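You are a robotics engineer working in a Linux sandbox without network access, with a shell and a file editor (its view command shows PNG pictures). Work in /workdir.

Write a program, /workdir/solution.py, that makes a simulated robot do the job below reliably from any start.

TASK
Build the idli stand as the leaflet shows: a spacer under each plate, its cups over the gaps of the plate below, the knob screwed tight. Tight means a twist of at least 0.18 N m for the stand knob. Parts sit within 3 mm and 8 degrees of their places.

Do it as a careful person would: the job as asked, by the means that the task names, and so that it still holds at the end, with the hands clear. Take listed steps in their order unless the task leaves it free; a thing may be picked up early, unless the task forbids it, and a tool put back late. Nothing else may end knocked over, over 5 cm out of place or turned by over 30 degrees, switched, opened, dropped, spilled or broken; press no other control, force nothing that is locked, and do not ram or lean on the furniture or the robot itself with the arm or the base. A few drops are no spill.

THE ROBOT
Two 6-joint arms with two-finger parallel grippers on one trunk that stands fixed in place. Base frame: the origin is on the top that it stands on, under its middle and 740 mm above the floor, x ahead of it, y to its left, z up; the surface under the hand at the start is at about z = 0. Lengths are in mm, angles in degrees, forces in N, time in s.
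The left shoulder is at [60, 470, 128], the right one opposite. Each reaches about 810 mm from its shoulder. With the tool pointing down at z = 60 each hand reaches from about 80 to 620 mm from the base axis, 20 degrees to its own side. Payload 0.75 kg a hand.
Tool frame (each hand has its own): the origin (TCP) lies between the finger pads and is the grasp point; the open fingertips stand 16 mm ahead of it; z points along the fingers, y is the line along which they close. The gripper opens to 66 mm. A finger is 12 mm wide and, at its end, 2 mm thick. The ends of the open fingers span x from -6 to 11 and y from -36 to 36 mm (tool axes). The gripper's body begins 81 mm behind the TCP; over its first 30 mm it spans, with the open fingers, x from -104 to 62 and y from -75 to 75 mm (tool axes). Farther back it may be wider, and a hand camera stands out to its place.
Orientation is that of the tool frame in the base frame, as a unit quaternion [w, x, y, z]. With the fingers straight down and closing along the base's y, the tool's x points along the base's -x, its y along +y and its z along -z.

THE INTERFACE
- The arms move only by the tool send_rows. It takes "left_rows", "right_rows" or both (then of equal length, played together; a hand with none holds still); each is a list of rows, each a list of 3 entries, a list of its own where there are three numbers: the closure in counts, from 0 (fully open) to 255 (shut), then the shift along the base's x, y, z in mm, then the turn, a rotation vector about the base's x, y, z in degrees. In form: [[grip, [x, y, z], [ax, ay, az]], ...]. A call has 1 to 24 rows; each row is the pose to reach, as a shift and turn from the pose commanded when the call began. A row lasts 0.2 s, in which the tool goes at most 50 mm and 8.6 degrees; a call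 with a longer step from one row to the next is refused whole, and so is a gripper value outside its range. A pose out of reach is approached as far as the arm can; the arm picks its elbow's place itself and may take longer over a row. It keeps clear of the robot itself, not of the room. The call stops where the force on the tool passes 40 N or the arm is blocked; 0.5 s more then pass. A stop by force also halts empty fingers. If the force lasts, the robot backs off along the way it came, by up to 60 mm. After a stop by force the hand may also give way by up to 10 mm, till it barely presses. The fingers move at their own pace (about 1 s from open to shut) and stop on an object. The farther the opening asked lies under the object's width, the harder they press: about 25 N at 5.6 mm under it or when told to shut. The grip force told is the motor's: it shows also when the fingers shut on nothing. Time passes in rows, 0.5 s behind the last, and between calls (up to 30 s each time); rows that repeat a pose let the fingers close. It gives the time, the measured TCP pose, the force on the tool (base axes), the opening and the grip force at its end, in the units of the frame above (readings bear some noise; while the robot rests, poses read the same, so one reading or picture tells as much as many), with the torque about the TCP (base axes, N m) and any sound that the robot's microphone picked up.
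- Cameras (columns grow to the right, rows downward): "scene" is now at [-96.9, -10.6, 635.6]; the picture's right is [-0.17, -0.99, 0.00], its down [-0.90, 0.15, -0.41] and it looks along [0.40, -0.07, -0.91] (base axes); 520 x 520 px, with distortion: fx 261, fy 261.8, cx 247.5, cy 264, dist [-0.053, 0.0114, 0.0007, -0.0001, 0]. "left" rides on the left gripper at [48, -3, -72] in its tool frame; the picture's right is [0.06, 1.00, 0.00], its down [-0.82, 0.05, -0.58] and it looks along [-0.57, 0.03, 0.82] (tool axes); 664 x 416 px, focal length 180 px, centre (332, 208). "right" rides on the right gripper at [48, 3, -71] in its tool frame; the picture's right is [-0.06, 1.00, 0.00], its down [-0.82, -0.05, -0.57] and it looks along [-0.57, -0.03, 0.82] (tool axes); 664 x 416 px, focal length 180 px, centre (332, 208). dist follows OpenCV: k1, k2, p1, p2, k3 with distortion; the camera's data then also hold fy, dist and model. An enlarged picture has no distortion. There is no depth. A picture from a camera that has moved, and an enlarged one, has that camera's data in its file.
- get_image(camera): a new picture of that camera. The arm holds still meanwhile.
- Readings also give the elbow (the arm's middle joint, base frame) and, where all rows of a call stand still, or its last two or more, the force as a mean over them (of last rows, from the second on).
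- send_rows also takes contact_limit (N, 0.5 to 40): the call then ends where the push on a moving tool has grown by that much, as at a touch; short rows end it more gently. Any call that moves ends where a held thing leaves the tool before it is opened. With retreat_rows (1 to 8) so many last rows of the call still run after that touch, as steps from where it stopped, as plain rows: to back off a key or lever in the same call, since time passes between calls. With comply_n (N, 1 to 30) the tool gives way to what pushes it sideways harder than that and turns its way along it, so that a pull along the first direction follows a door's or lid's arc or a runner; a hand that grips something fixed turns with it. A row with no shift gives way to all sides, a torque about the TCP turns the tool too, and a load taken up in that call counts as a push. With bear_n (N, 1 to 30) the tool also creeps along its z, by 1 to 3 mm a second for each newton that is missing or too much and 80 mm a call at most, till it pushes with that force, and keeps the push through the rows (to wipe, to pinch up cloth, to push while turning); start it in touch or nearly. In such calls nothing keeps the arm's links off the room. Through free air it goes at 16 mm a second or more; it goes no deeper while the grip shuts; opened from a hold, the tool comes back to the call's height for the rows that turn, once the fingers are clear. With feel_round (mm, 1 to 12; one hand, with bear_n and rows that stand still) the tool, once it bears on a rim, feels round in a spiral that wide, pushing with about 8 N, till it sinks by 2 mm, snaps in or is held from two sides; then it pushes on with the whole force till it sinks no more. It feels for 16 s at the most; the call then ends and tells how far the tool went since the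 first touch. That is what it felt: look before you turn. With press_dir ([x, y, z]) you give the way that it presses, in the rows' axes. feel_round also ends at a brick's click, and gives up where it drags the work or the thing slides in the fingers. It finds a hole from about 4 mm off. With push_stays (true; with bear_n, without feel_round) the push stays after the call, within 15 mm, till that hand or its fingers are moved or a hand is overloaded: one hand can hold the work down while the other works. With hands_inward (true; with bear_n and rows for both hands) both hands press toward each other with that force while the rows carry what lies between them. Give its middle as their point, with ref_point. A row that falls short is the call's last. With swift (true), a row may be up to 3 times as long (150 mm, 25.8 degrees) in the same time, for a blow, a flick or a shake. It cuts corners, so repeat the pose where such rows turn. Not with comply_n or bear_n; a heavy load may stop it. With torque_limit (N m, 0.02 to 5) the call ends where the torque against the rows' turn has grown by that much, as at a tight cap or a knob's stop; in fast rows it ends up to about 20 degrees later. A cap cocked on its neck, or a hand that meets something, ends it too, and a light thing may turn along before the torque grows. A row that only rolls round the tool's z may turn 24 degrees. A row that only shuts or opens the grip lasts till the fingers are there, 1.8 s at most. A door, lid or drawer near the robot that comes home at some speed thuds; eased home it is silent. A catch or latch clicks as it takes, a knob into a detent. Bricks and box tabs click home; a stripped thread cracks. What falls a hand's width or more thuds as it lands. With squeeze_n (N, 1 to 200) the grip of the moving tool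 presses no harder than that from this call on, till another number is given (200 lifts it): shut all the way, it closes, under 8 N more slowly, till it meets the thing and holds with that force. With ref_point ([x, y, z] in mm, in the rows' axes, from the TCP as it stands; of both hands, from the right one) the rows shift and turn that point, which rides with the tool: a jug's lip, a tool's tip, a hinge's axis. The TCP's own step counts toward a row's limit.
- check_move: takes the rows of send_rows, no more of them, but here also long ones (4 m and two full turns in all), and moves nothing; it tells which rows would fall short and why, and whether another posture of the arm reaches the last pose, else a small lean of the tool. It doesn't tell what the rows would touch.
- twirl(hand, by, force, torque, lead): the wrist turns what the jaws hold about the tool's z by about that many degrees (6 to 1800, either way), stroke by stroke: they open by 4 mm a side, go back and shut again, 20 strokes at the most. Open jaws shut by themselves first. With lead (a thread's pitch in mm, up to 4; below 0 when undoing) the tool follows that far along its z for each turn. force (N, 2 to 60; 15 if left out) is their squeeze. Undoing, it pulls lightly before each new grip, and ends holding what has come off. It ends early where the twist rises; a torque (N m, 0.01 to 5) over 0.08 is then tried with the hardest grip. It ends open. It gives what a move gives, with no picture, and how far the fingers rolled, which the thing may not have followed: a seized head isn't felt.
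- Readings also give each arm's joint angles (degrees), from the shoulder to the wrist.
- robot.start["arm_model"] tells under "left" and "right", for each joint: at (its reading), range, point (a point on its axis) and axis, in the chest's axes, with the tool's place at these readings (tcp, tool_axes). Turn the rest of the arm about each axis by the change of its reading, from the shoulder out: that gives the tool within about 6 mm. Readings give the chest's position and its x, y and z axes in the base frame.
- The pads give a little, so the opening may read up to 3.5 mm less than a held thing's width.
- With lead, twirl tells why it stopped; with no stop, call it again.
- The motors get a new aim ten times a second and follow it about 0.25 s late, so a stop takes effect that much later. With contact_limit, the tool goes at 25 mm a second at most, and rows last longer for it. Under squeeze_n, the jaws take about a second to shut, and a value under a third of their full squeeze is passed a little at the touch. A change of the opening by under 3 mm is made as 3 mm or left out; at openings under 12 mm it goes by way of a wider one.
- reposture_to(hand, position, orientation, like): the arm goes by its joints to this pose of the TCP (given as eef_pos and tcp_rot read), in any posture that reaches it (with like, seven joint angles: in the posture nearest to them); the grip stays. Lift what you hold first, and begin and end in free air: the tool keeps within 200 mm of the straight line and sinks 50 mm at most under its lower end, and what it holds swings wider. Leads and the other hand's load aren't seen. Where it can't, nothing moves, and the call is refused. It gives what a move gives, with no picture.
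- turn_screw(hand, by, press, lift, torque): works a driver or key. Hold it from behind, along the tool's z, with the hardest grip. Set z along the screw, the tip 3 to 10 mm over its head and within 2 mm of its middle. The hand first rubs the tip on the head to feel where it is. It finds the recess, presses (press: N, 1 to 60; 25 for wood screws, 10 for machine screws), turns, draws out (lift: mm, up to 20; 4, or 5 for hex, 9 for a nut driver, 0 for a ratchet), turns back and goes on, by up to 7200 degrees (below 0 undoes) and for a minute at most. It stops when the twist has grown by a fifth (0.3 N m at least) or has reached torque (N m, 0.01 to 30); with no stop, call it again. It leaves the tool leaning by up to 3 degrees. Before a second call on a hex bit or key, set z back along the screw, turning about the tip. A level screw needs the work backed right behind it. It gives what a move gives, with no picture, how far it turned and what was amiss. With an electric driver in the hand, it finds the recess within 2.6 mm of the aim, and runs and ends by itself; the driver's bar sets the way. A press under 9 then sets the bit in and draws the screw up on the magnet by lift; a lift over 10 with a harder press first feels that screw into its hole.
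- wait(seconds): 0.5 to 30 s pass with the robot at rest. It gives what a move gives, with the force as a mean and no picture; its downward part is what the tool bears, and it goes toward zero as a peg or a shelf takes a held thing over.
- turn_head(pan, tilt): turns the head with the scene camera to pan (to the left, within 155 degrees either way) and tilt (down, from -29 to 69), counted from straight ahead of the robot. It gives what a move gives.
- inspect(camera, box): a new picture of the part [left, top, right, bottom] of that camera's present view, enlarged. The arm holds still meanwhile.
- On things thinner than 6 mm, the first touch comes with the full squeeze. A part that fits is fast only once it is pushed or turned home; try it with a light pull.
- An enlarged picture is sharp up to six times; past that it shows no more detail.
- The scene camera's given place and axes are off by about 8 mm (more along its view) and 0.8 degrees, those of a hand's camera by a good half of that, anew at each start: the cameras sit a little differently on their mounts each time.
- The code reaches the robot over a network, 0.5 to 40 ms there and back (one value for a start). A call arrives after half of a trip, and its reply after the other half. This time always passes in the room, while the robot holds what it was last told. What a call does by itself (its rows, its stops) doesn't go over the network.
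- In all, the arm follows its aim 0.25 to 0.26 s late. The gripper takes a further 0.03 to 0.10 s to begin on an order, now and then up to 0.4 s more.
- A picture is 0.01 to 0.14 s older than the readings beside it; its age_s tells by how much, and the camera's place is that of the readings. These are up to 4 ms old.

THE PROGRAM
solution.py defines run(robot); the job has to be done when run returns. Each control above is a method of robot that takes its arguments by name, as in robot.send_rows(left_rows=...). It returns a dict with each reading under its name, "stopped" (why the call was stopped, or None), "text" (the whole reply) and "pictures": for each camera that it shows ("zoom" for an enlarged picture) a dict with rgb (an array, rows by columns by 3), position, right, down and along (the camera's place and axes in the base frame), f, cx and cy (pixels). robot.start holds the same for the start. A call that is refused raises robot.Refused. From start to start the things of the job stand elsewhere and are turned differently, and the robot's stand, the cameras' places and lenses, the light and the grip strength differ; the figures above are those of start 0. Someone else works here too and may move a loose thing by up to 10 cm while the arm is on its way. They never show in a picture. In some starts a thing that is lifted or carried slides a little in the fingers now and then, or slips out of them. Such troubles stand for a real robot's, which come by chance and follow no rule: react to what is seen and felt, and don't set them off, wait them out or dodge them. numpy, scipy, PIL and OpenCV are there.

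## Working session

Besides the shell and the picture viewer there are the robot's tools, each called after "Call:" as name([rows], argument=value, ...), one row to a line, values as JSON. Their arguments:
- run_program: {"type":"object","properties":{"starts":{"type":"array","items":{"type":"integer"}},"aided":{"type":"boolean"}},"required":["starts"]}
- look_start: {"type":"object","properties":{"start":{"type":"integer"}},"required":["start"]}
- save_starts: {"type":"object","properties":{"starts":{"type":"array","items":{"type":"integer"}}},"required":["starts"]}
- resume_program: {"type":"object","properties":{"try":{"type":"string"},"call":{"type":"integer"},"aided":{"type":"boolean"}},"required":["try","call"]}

Start 0 reads:
time: 0.0
left_eef_pos: [396.4, 468.9, 302.8]
left_tcp_rot: [-0.01, -0.001, 1.0, 0.001]
left_force: [-0.5, 0.7, 0.5]
left_moment: [0.01, 0.01, -0.01]
left_gripper_width: 65.9
left_gripper_force: 0.0
left_joint angles: [0.2, -1.9, 0.0, 77.9, -0.1, 105.2, 0.3]
left_elbow: [109.0, 469.9, 429.9]
right_eef_pos: [305.7, -285.7, 309.7]
right_tcp_rot: [-0.007, 0.003, 1.0, -0.006]
right_force: [0.0, 0.2, 0.3]
right_moment: [-0.01, 0.04, 0.03]
right_gripper_width: 65.9
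right_gripper_force: 0.1
right_joint angles: [36.9, -7.4, 0.0, 82.7, 0.0, 105.8, 37.2]
right_elbow: [75.9, -458.1, 433.1]
chest position: [-0.1, 0.1, 128.0]
chest axes: [[1.0, 0.0004, 0.0], [-0.0004, 1.0, 0.0], [0.0, 0.0, 1.0]]
head pan, tilt: [-9.5, 65.8]
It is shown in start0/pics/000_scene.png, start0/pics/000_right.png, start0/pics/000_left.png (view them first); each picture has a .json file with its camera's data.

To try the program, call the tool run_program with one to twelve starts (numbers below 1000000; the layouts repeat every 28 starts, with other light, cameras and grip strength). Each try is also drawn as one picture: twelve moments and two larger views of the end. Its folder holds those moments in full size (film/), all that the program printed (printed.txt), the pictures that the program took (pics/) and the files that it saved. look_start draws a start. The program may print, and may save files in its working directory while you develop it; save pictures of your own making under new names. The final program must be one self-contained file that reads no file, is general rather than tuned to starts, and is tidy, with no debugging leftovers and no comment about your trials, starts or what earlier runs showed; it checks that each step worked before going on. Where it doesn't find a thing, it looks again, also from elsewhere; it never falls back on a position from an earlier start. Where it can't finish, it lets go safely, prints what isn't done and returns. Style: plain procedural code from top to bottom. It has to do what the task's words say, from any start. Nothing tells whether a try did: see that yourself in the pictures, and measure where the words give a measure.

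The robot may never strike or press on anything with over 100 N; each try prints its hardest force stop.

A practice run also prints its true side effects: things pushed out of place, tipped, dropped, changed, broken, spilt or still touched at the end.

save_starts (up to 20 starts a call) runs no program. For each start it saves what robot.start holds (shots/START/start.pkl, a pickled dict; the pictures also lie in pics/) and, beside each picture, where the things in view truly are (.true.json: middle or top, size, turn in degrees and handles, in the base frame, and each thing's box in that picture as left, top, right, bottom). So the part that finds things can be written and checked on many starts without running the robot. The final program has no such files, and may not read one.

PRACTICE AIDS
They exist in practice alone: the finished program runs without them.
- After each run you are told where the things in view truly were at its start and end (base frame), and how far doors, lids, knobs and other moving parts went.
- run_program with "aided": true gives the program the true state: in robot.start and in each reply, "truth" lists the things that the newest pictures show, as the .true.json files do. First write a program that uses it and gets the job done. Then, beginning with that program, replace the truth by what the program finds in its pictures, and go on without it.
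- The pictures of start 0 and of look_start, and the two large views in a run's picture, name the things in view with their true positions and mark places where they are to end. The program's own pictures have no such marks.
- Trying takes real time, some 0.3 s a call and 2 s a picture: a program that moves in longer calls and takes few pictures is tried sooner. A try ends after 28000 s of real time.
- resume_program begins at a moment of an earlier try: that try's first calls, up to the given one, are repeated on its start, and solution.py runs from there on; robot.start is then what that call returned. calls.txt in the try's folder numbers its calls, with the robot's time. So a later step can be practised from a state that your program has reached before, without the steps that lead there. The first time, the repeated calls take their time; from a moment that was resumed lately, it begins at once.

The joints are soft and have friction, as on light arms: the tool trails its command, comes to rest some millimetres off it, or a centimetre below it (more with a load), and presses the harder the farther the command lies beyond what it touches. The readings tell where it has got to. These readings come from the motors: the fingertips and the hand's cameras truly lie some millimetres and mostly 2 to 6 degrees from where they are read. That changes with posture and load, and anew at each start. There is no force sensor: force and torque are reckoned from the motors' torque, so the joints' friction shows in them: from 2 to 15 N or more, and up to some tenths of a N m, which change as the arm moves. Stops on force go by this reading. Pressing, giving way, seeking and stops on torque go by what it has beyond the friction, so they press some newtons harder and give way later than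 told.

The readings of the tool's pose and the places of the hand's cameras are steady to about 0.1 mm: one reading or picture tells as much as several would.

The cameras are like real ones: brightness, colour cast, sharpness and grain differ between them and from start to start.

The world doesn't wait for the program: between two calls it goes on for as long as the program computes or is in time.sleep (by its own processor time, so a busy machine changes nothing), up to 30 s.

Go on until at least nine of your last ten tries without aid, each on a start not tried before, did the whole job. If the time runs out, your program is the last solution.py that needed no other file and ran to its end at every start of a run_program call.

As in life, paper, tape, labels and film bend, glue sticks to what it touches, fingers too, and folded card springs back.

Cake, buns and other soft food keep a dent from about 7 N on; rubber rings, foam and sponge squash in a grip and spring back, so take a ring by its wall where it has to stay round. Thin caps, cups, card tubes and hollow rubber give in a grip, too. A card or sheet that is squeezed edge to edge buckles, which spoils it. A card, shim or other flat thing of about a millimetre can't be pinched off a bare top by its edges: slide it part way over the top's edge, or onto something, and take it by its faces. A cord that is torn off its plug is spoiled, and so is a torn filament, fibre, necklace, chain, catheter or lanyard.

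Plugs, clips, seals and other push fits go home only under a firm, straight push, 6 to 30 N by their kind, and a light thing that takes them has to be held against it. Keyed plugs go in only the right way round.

```bash
cd /workdir; ls -laR . | head -50; for f in start0/pics/*.json; do echo $f; cat $f; echo; done; nproc; free -g; python3 -c "import cv2, scipy, numpy; print(cv2.__version__, scipy.__version__, numpy.__version__)"
```

```text
.:
total 16
drwxr-xr-x  4 agent agent 4096 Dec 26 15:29 .
drwxr-xr-x 22 root  root  4096 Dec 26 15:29 ..
drwxr-xr-x  2 agent agent 4096 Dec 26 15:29 pics
drwxr-xr-x  3 agent agent 4096 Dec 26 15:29 start0

./pics:
total 8
drwxr-xr-x 2 agent agent 4096 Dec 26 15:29 .
drwxr-xr-x 4 agent agent 4096 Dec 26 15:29 ..

./start0:
total 12
drwxr-xr-x 3 agent agent 4096 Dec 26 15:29 .
drwxr-xr-x 4 agent agent 4096 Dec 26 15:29 ..
drwxr-xr-x 2 agent agent 4096 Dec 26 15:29 pics

./start0/pics:
total 984
drwxr-xr-x 2 agent agent   4096 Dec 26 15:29 .
drwxr-xr-x 3 agent agent   4096 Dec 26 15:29 ..
-rw-r--r-- 1 agent agent    192 Jan  1  1970 000_left.json
-rw-r--r-- 1 agent agent 288192 Jan  1  1970 000_left.png
-rw-r--r-- 1 agent agent    197 Jan  1  1970 000_right.json
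-rw-r--r-- 1 agent agent 304409 Jan  1  1970 000_right.png
-rw-r--r-- 1 agent agent    274 Jan  1  1970 000_scene.json
-rw-r--r-- 1 agent agent 388336 Jan  1  1970 000_scene.png
start0/pics/000_left.json
{"position": [349.6, 465.9, 376.0], "right": [-0.0633, 0.998, 0.0027], "down": [0.828, 0.051, 0.5584], "along": [0.5571, 0.0376, -0.8295], "f": 179.8, "cx": 332.0, "cy": 208.0, "age_s": 0.036}
start0/pics/000_right.json
{"position": [258.6, -282.2, 381.9], "right": [0.0641, 0.9979, -0.0124], "down": [0.8244, -0.046, 0.5642], "along": [0.5625, -0.0463, -0.8255], "f": 179.8, "cx": 332.0, "cy": 208.0, "age_s": 0.041}
start0/pics/000_scene.json
{"position": [-96.9, -10.6, 635.6], "right": [-0.1653, -0.9862, 0.0], "down": [-0.8996, 0.1508, -0.4098], "along": [0.4041, -0.0677, -0.9122], "f": 261.0, "cx": 247.5, "cy": 264.0, "fy": 261.8, "dist": [-0.053, 0.0114, 0.0007, -0.0001, 0], "model": "radial", "age_s": 0.026}
2
               total        used        free      shared  buff/cache   available
Mem:               3           0           3           0           0           3
Swap:              0           0           0
4.12.0 1.16.1 2.3.5
```

View /workdir/start0/pics/000_scene.png

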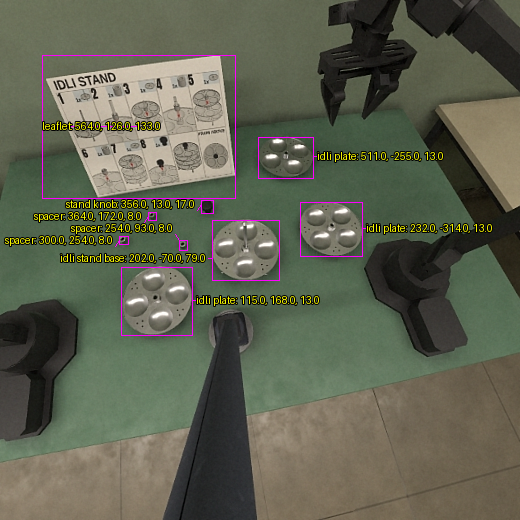

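View /workdir/start0/pics/000_right.png

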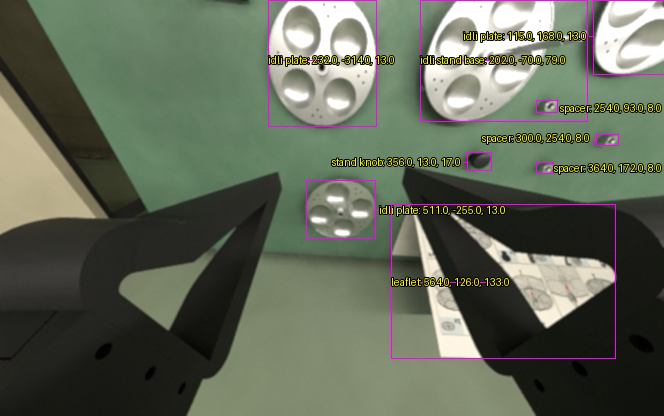

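View /workdir/start0/pics/000_left.png

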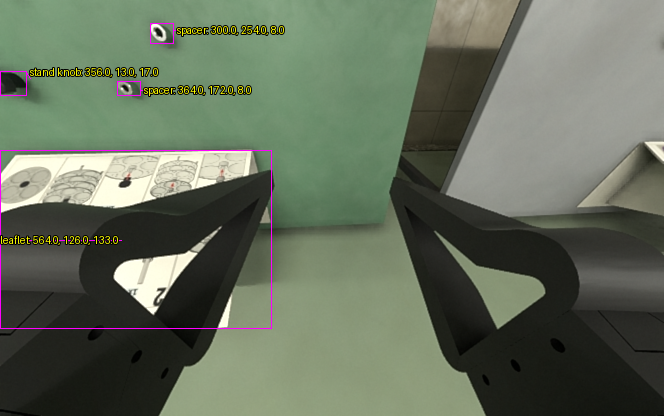

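Call:
save_starts(starts=[0,1,2,3,4,5,6,7,8,9,10,11,12,13])

```text
shots/0: start.pkl, pics/000_scene.true.json, pics/000_right.true.json, pics/000_left.true.json
shots/1: start.pkl, pics/000_scene.true.json, pics/000_right.true.json, pics/000_left.true.json
shots/2: start.pkl, pics/000_scene.true.json, pics/000_right.true.json, pics/000_left.true.json
shots/3: start.pkl, pics/000_scene.true.json, pics/000_right.true.json, pics/000_left.true.json
shots/4: start.pkl, pics/000_scene.true.json, pics/000_right.true.json, pics/000_left.true.json
shots/5: start.pkl, pics/000_scene.true.json, pics/000_right.true.json, pics/000_left.true.json
shots/6: start.pkl, pics/000_scene.true.json, pics/000_right.true.json, pics/000_left.true.json
shots/7: start.pkl, pics/000_scene.true.json, pics/000_right.true.json, pics/000_left.true.json
shots/8: start.pkl, pics/000_scene.true.json, pics/000_right.true.json, pics/000_left.true.json
shots/9: start.pkl, pics/000_scene.true.json, pics/000_right.true.json, pics/000_left.true.json
shots/10: start.pkl, pics/000_scene.true.json, pics/000_right.true.json, pics/000_left.true.json
shots/11: start.pkl, pics/000_scene.true.json, pics/000_right.true.json, pics/000_left.true.json
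shots/12: start.pkl, pics/000_scene.true.json, pics/000_right.true.json, pics/000_left.true.json
shots/13: start.pkl, pics/000_scene.true.json, pics/000_right.true.json, pics/000_left.true.json
```

```bash
cd /workdir; cat > solution.py <<'E'
import pickle
def run(robot):
    s=robot.start
    for k,v in s.items():
        if k!='pictures': print(k, repr(v))
    for box in ([40,50,240,200],[40,60,140,140],[130,50,230,130],[70,130,160,200],[150,120,240,200],[205,210,290,290],[115,260,200,340],[110,190,220,260]):
        r=robot.inspect(camera='scene',box=box)
        print(r['text'])
        print({k:(v if k!='rgb' else v.shape) for k,v in r['pictures']['zoom'].items()})
    r=robot.inspect(camera='right',box=[260,0,390,130])
    r=robot.inspect(camera='right',box=[420,0,600,180])
    print(r.keys())
E
```

```text
(no output)
```

Call:
run_program(starts=[0], aided=true)

```text
start 0: the program ran to its end; ended at 0 s after 10 calls; force stops 0; side effects: none; picture: runs/002_start0/film.png
truly, at the start (base frame, mm): idli stand base middle [202.0, -70.0, 79.0], turned -103.0 degrees; spacer middle [364.0, 172.0, 8.0], turned -82.0 degrees; idli plate middle [115.0, 168.0, 13.0], turned 97.0 degrees; spacer middle [300.0, 254.0, 8.0], turned 66.0 degrees; idli plate middle [232.0, -314.0, 13.0], turned -140.0 degrees; spacer middle [254.0, 93.0, 8.0], turned -25.0 degrees; idli plate middle [511.0, -255.0, 13.0], turned -75.0 degrees; stand knob middle [356.0, 13.0, 17.0], turned -24.0 degrees; leaflet middle [564.0, 126.0, 133.0], turned -90.0 degrees
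truly, at the end (base frame, mm): idli stand base middle [202.0, -70.0, 79.0], turned -103.0 degrees; spacer middle [364.0, 172.0, 8.0], turned -82.0 degrees; idli plate middle [115.0, 168.0, 13.0], turned 97.0 degrees; spacer middle [300.0, 254.0, 8.0], turned 66.0 degrees; idli plate middle [232.0, -314.0, 13.0], turned -140.0 degrees; spacer middle [254.0, 93.0, 8.0], turned -25.0 degrees; idli plate middle [511.0, -255.0, 13.0], turned -75.0 degrees; stand knob middle [356.0, 13.0, 17.0], turned -24.0 degrees; leaflet middle [564.0, 126.0, 133.0], turned -90.0 degrees
45 times; it has an f, cx and cy of its own
{'position': array([-96.9, -10.6, 635.6]), 'right': array([-0.1656, -0.9862,  0.    ]), 'down': array([-0.8996,  0.1511, -0.4098]), 'along': array([ 0.4041, -0.0679, -0.9122]), 'f': 640.7, 'cx': 538.4, 'cy': 615.6, 'age_s': 0.033, 'rgb': (520, 520, 3)}
4.76 times; it has an f, cx and cy of its own
{'position': array([-96.9, -10.6, 635.6]), 'right': array([-0.1657, -0.9862,  0.    ]), 'down': array([-0.8996,  0.1511, -0.4098]), 'along': array([ 0.4041, -0.0679, -0.9122]), 'f': 1242.6, 'cx': 1042.5, 'cy': 1072.0, 'age_s': 0.029, 'rgb': (520, 520, 3)}
4.96 times; it has an f, cx and cy of its own
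{'position': array([-96.9, -10.6, 635.6]), 'right': array([-0.1657, -0.9862,  0.    ]), 'down': array([-0.8996,  0.1512, -0.4098]), 'along': array([ 0.4041, -0.0679, -0.9122]), 'f': 1295.2, 'cx': 608.0, 'cy': 1148.9, 'age_s': 0.036, 'rgb': (520, 520, 3)}
5.44 times; it has an f, cx and cy of its own
{'position': array([-96.9, -10.6, 635.6]), 'right': array([-0.1657, -0.9862,  0.    ]), 'down': array([-0.8996,  0.1512, -0.4098]), 'along': array([ 0.4041, -0.0679, -0.9122]), 'f': 1419.1, 'cx': 1000.0, 'cy': 811.7, 'age_s': 0.033, 'rgb': (520, 520, 3)}
5.63 times; it has an f, cx and cy of its own
{'position': array([-96.9, -10.6, 635.6]), 'right': array([-0.1657, -0.9862,  0.    ]), 'down': array([-0.8996,  0.1512, -0.4098]), 'along': array([ 0.4041, -0.0679, -0.9122]), 'f': 1470.6, 'cx': 562.3, 'cy': 854.4, 'age_s': 0.029, 'rgb': (520, 520, 3)}
6.10 times; it has an f, cx and cy of its own
{'position': array([-96.9, -10.6, 635.6]), 'right': array([-0.1657, -0.9862,  0.    ]), 'down': array([-0.8996,  0.1512, -0.4098]), 'along': array([ 0.4041, -0.0679, -0.9122]), 'f': 1590.8, 'cx': 259.9, 'cy': 345.4, 'age_s': 0.036, 'rgb': (520, 520, 3)}
5.96 times; it has an f, cx and cy of its own
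{'position': array([-96.9, -10.6, 635.6]), 'right': array([-0.1657, -0.9862,  0.    ]), 'down': array([-0.8996,  0.1512, -0.4098]), 'along': array([ 0.4041, -0.0679, -0.9122]), 'f': 1556.1, 'cx': 803.4, 'cy': 42.6, 'age_s': 0.033, 'rgb': (520, 520, 3)}
4.62 times; it has an f, cx and cy of its own
{'position': array([-96.9, -10.6, 635.6]), 'right': array([-0.1657, -0.9862,  0.    ]), 'down': array([-0.8996,  0.1512, -0.4098]), 'along': array([ 0.4041, -0.0679, -0.9122]), 'f': 1205.6, 'cx': 647.1, 'cy': 442.9, 'age_s': 0.04, 'rgb': (520, 520, 3)}
dict_keys(['stopped', 'text', '2.31 times; it has an f, cx and cy of its own', 'truth', 'pictures'])
```

```bash
cd /workdir; ls -R runs/002_start0; cat runs/002_start0/printed.txt | head -40; cat shots/0/pics/000_scene.true.json
```

```text
runs/002_start0:
calls.txt
film
film.png
pics
printed.txt
solution.py

runs/002_start0/film:
00_0s.png
01_0s.png
02_0s.png
03_0s.png
04_0s.png
05_0s.png
06_0s.png
07_0s.png
08_0s.png
09_0s.png
10_0s.png
11_0s.png

runs/002_start0/pics:
000_left.json
000_left.png
000_right.json
000_right.png
000_scene.json
000_scene.png
001_zoom.json
001_zoom.png
002_zoom.json
002_zoom.png
003_zoom.json
003_zoom.png
004_zoom.json
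004_zoom.png
005_zoom.json
005_zoom.png
006_zoom.json
006_zoom.png
007_zoom.json
007_zoom.png
008_zoom.json
008_zoom.png
009_zoom.json
009_zoom.png
010_zoom.json
010_zoom.png
stopped None
text 'time: 0.0\nleft_eef_pos: [396.4, 468.9, 302.8]\nleft_tcp_rot: [-0.01, -0.001, 1.0, 0.001]\nleft_force: [-0.5, 0.7, 0.5]\nleft_moment: [0.01, 0.01, -0.01]\nleft_gripper_width: 65.9\nleft_gripper_force: 0.0\nleft_joint angles: [0.2, -1.9, 0.0, 77.9, -0.1, 105.2, 0.3]\nleft_elbow: [109.0, 469.9, 429.9]\nright_eef_pos: [305.7, -285.7, 309.7]\nright_tcp_rot: [-0.007, 0.003, 1.0, -0.006]\nright_force: [0.0, 0.2, 0.3]\nright_moment: [-0.01, 0.04, 0.03]\nright_gripper_width: 65.9\nright_gripper_force: 0.1\nright_joint angles: [36.9, -7.4, 0.0, 82.7, 0.0, 105.8, 37.2]\nright_elbow: [75.9, -458.1, 433.1]\nchest position: [-0.1, 0.1, 128.0]\nchest axes: [[1.0, 0.0004, 0.0], [-0.0004, 1.0, 0.0], [0.0, 0.0, 1.0]]\nhead pan, tilt: [-9.5, 65.8]'
time 0.0
left_eef_pos [396.4, 468.9, 302.8]
left_tcp_rot [-0.01, -0.001, 1.0, 0.001]
left_force [-0.5, 0.7, 0.5]
left_moment [0.01, 0.01, -0.01]
left_gripper_width 65.9
left_gripper_force 0.0
left_joint angles [0.2, -1.9, 0.0, 77.9, -0.1, 105.2, 0.3]
left_elbow [109.0, 469.9, 429.9]
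right_eef_pos [305.7, -285.7, 309.7]
right_tcp_rot [-0.007, 0.003, 1.0, -0.006]
right_force [0.0, 0.2, 0.3]
right_moment [-0.01, 0.04, 0.03]
right_gripper_width 65.9
right_gripper_force 0.1
right_joint angles [36.9, -7.4, 0.0, 82.7, 0.0, 105.8, 37.2]
right_elbow [75.9, -458.1, 433.1]
chest position [-0.1, 0.1, 128.0]
chest axes [[1.0, 0.0004, 0.0], [-0.0004, 1.0, 0.0], [0.0, 0.0, 1.0]]
head pan, tilt [-9.5, 65.8]
truth [{'name': 'idli stand base', 'centre': [202.0, -70.0, 79.0], 'size': [172.0, 172.0, 159.0], 'yaw': -103.0, 'tilt': 0, 'foot_top_z': [0.0, 159.0]}, {'name': 'spacer', 'centre': [364.0, 172.0, 8.0], 'size': [18.0, 18.0, 16.0], 'yaw': -82.0, 'tilt': 0, 'foot_top_z': [0.0, 16.0]}, {'name': 'idli plate', 'centre': [115.0, 168.0, 13.0], 'size': [172.0, 172.0, 26.0], 'yaw': 97.0, 'tilt': 0, 'foot_top_z': [0.0, 26.0]}, {'name': 'spacer', 'centre': [300.0, 254.0, 8.0], 'size': [18.0, 18.0, 16.0], 'yaw': 66.0, 'tilt': 0, 'foot_top_z': [0.0, 16.0]}, {'name': 'idli plate', 'centre': [232.0, -314.0, 13.0], 'size': [172.0, 172.0, 26.0], 'yaw': -140.0, 'tilt': 0, 'foot_top_z': [0.0, 26.0]}, {'name': 'spacer', 'centre': [254.0, 93.0, 8.0], 'size': [18.0, 18.0, 16.0], 'yaw': -25.0, 'tilt': 0, 'foot_top_z': [0.0, 16.0]}, {'name': 'idli plate', 'centre': [511.0, -255.0, 13.0], 'size': [172.0, 172.0, 26.0], 'yaw': -75.0, 'tilt': 0, 'foot_top_z': [0.0, 26.0]}, {'name': 'stand knob', 'centre': [356.0, 13.0, 17.0], 'size': [32.0, 32.0, 33.0], 'yaw': -24.0, 'tilt': 0, 'foot_top_z': [0.0, 33.0]}, {'name': 'leaflet', 'centre': [564.0, 126.0, 133.0], 'size': [420.0, 193.0, 265.0], 'yaw': -90.0, 'tilt': 0, 'foot_top_z': [0.0, 265.0]}]
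arm_model {'left': {'at': [0.24, -1.89, 0.0, 77.89, -0.06, 105.23, 0.27], 'range': [[-175.0, 175.0], [-104.0, 70.0], [0.0, 0.0], [2.0, 178.0], [-175.0, 175.0], [-105.0, 126.0], [-175.0, 175.0]], 'point': [[60.0, 470.0, -48.0], [60.0, 470.0, 0.0], [60.0, 470.0, 0.0], [109.6, 469.8, 301.8], [303.7, 469.0, 350.2], [400.7, 468.6, 374.4], [398.4, 468.7, 269.7]], 'axis': [[0.0, 0.0, -1.0], [0.0042, 1.0, 0.0], [0.0, 0.0, 0.0], [0.0042, 1.0, 0.0], [-0.9703, 0.0041, -0.2419], [0.004, 1.0, 0.001], [0.0215, -0.0011, 0.9998]], 'slides': [False, False, False, False, False, False, False], 'tcp': [396.5, 468.8, 174.7], 'tool_axes': [[-0.9998, -0.0016, 0.0207], [-0.0016, 1.0, 0.0011], [-0.0207, 0.0011, -0.9998]]}, 'right': {'at': [36.87, -7.42, 0.0, 82.71, -0.01, 105.8, 37.18], 'range': [[-175.0, 175.0], [-104.0, 70.0], [0.0, 0.0], [2.0, 178.0], [-175.0, 175.0], [-105.0, 126.0], [-175.0, 175.0]], 'point': [[60.0, -470.0, -48.0], [60.0, -470.0, 0.0], [60.0, -470.0, 0.0], [76.3, -457.8, 305.2], [231.0, -341.7, 356.0], [308.4, -283.7, 381.4], [306.8, -284.9, 276.6]], 'axis': [[0.0, 0.0, 1.0], [-0.6001, 0.8, 0.0], [0.0, 0.0, 0.0], [-0.6001, 0.8, 0.0], [0.7738, 0.5804, 0.2538], [-0.6, 0.8, -0.0001], [-0.0152, -0.0115, -0.9998]], 'slides': [False, False, False, False, False, False, False], 'tcp': [305.4, -286.0, 181.7], 'tool_axes': [[-0.9999, 0.0063, 0.0143], [0.0061, 0.9999, -0.0116], [-0.0144, -0.0115, -0.9998]]}}
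2.45 times; it has an f, cx and cy of its own
{'position': array([-96.9, -10.6, 635.6]), 'right': array([-0.1656, -0.9862,  0.    ]), 'down': array([-0.8996,  0.1511, -0.4098]), 'along': array([ 0.4041, -0.0679, -0.9122]), 'f': 640.7, 'cx': 538.4, 'cy': 615.6, 'age_s': 0.033, 'rgb': (520, 520, 3)}
4.76 times; it has an f, cx and cy of its own
{'position': array([-96.9, -10.6, 635.6]), 'right': array([-0.1657, -0.9862,  0.    ]), 'down': array([-0.8996,  0.1511, -0.4098]), 'along': array([ 0.4041, -0.0679, -0.9122]), 'f': 1242.6, 'cx': 1042.5, 'cy': 1072.0, 'age_s': 0.029, 'rgb': (520, 520, 3)}
4.96 times; it has an f, cx and cy of its own
{'position': array([-96.9, -10.6, 635.6]), 'right': array([-0.1657, -0.9862,  0.    ]), 'down': array([-0.8996,  0.1512, -0.4098]), 'along': array([ 0.4041, -0.0679, -0.9122]), 'f': 1295.2, 'cx': 608.0, 'cy': 1148.9, 'age_s': 0.036, 'rgb': (520, 520, 3)}
5.44 times; it has an f, cx and cy of its own
{'position': array([-96.9, -10.6, 635.6]), 'right': array([-0.1657, -0.9862,  0.    ]), 'down': array([-0.8996,  0.1512, -0.4098]), 'along': array([ 0.4041, -0.0679, -0.9122]), 'f': 1419.1, 'cx': 1000.0, 'cy': 811.7, 'age_s': 0.033, 'rgb': (520, 520, 3)}
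5.63 times; it has an f, cx and cy of its own
{'position': array([-96.9, -10.6, 635.6]), 'right': array([-0.1657, -0.9862,  0.    ]), 'down': array([-0.8996,  0.1512, -0.4098]), 'along': array([ 0.4041, -0.0679, -0.9122]), 'f': 1470.6, 'cx': 562.3, 'cy': 854.4, 'age_s': 0.029, 'rgb': (520, 520, 3)}
6.10 times; it has an f, cx and cy of its own
{'position': array([-96.9, -10.6, 635.6]), 'right': array([-0.1657, -0.9862,  0.    ]), 'down': array([-0.8996,  0.1512, -0.4098]), 'along': array([ 0.4041, -0.0679, -0.9122]), 'f': 1590.8, 'cx': 259.9, 'cy': 345.4, 'age_s': 0.036, 'rgb': (520, 520, 3)}
5.96 times; it has an f, cx and cy of its own
{'position': array([-96.9, -10.6, 635.6]), 'right': array([-0.1657, -0.9862,  0.    ]), 'down': array([-0.8996,  0.1512, -0.4098]), 'along': array([ 0.4041, -0.0679, -0.9122]), 'f': 1556.1, 'cx': 803.4, 'cy': 42.6, 'age_s': 0.033, 'rgb': (520, 520, 3)}
4.62 times; it has an f, cx and cy of its own
{'position': array([-96.9, -10.6, 635.6]), 'right': array([-0.1657, -0.9862,  0.    ]), 'down': array([-0.8996,  0.1512, -0.4098]), 'along': array([ 0.4041, -0.0679, -0.9122]), 'f': 1205.6, 'cx': 647.1, 'cy': 442.9, 'age_s': 0.04, 'rgb': (520, 520, 3)}
{"time_s": 0.0, "things": [{"name": "idli stand base", "centre": [202.0, -70.0, 79.0], "size": [172.0, 172.0, 159.0], "yaw": -103.0, "tilt": 0, "foot_top_z": [0.0, 159.0], "box": [212, 220, 279, 280]}, {"name": "spacer", "centre": [364.0, 172.0, 8.0], "size": [18.0, 18.0, 16.0], "yaw": -82.0, "tilt": 0, "foot_top_z": [0.0, 16.0], "box": [148, 212, 156, 220]}, {"name": "idli plate", "centre": [115.0, 168.0, 13.0], "size": [172.0, 172.0, 26.0], "yaw": 97.0, "tilt": 0, "foot_top_z": [0.0, 26.0], "box": [121, 267, 192, 335]}, {"name": "spacer", "centre": [300.0, 254.0, 8.0], "size": [18.0, 18.0, 16.0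], "yaw": 66.0, "tilt": 0, "foot_top_z": [0.0, 16.0], "box": [119, 236, 128, 244]}, {"name": "idli plate", "centre": [232.0, -314.0, 13.0], "size": [172.0, 172.0, 26.0], "yaw": -140.0, "tilt": 0, "foot_top_z": [0.0, 26.0], "box": [300, 202, 362, 256]}, {"name": "spacer", "centre": [254.0, 93.0, 8.0], "size": [18.0, 18.0, 16.0], "yaw": -25.0, "tilt": 0, "foot_top_z": [0.0, 16.0], "box": [179, 240, 187, 250]}, {"name": "idli plate", "centre": [511.0, -255.0, 13.0], "size": [172.0, 172.0, 26.0], "yaw": -75.0, "tilt": 0, "foot_top_z": [0.0, 26.0], "box": [258, 137, 313, 178]}, {"name": "stand knob", "centre": [356.0, 13.0, 17.0], "size": [32.0, 32.0, 33.0], "yaw": -24.0, "tilt": 0, "foot_top_z": [0.0, 33.0], "box": [201, 200, 213, 213]}, {"name": "leaflet", "centre": [564.0, 126.0, 133.0], "size": [420.0, 193.0, 265.0], "yaw": -90.0, "tilt": 0, "foot_top_z": [0.0, 265.0], "box": [42, 55, 235, 198]}]}
```

```bash
cd /workdir; cat > mont.py <<'E'
import sys, cv2, numpy as np
def mont(files,out,cols=2,scale=1.0,label=True):
    ims=[cv2.imread(f) for f in files]
    ims=[cv2.resize(i,None,fx=scale,fy=scale,interpolation=cv2.INTER_CUBIC if scale>1 else cv2.INTER_AREA) if scale!=1 else i for i in ims]
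    h=max(i.shape[0] for i in ims); w=max(i.shape[1] for i in ims)
    rows=(len(ims)+cols-1)//cols
    M=np.zeros((rows*h,cols*w,3),np.uint8)
    for k,i in enumerate(ims):
        r,c=divmod(k,cols); M[r*h:r*h+i.shape[0],c*w:c*w+i.shape[1]]=i
        if label: cv2.putText(M,'/'.join(files[k].split('/')[-3:]).replace('/pics','').replace('.png','')[-30:],(c*w+3,r*h+12),0,0.4,(0,255,255),1)
    cv2.imwrite(out,M)
if __name__=='__main__':
    mont(sys.argv[4:],sys.argv[1],int(sys.argv[2]),float(sys.argv[3]))
E
P=runs/002_start0/pics; python3 mont.py pics/a.png 2 1 $P/00[2345]_zoom.png; python3 mont.py pics/b.png 2 1 $P/00[6789]_zoom.png $P/010_zoom.png $P/001_zoom.png;  python3 mont.py pics/c.png 4 0.9 shots/{1,2,3,4,5,6,7,8,9,10,11,12}/pics/000_scene.png
```

```text
(no output)
```

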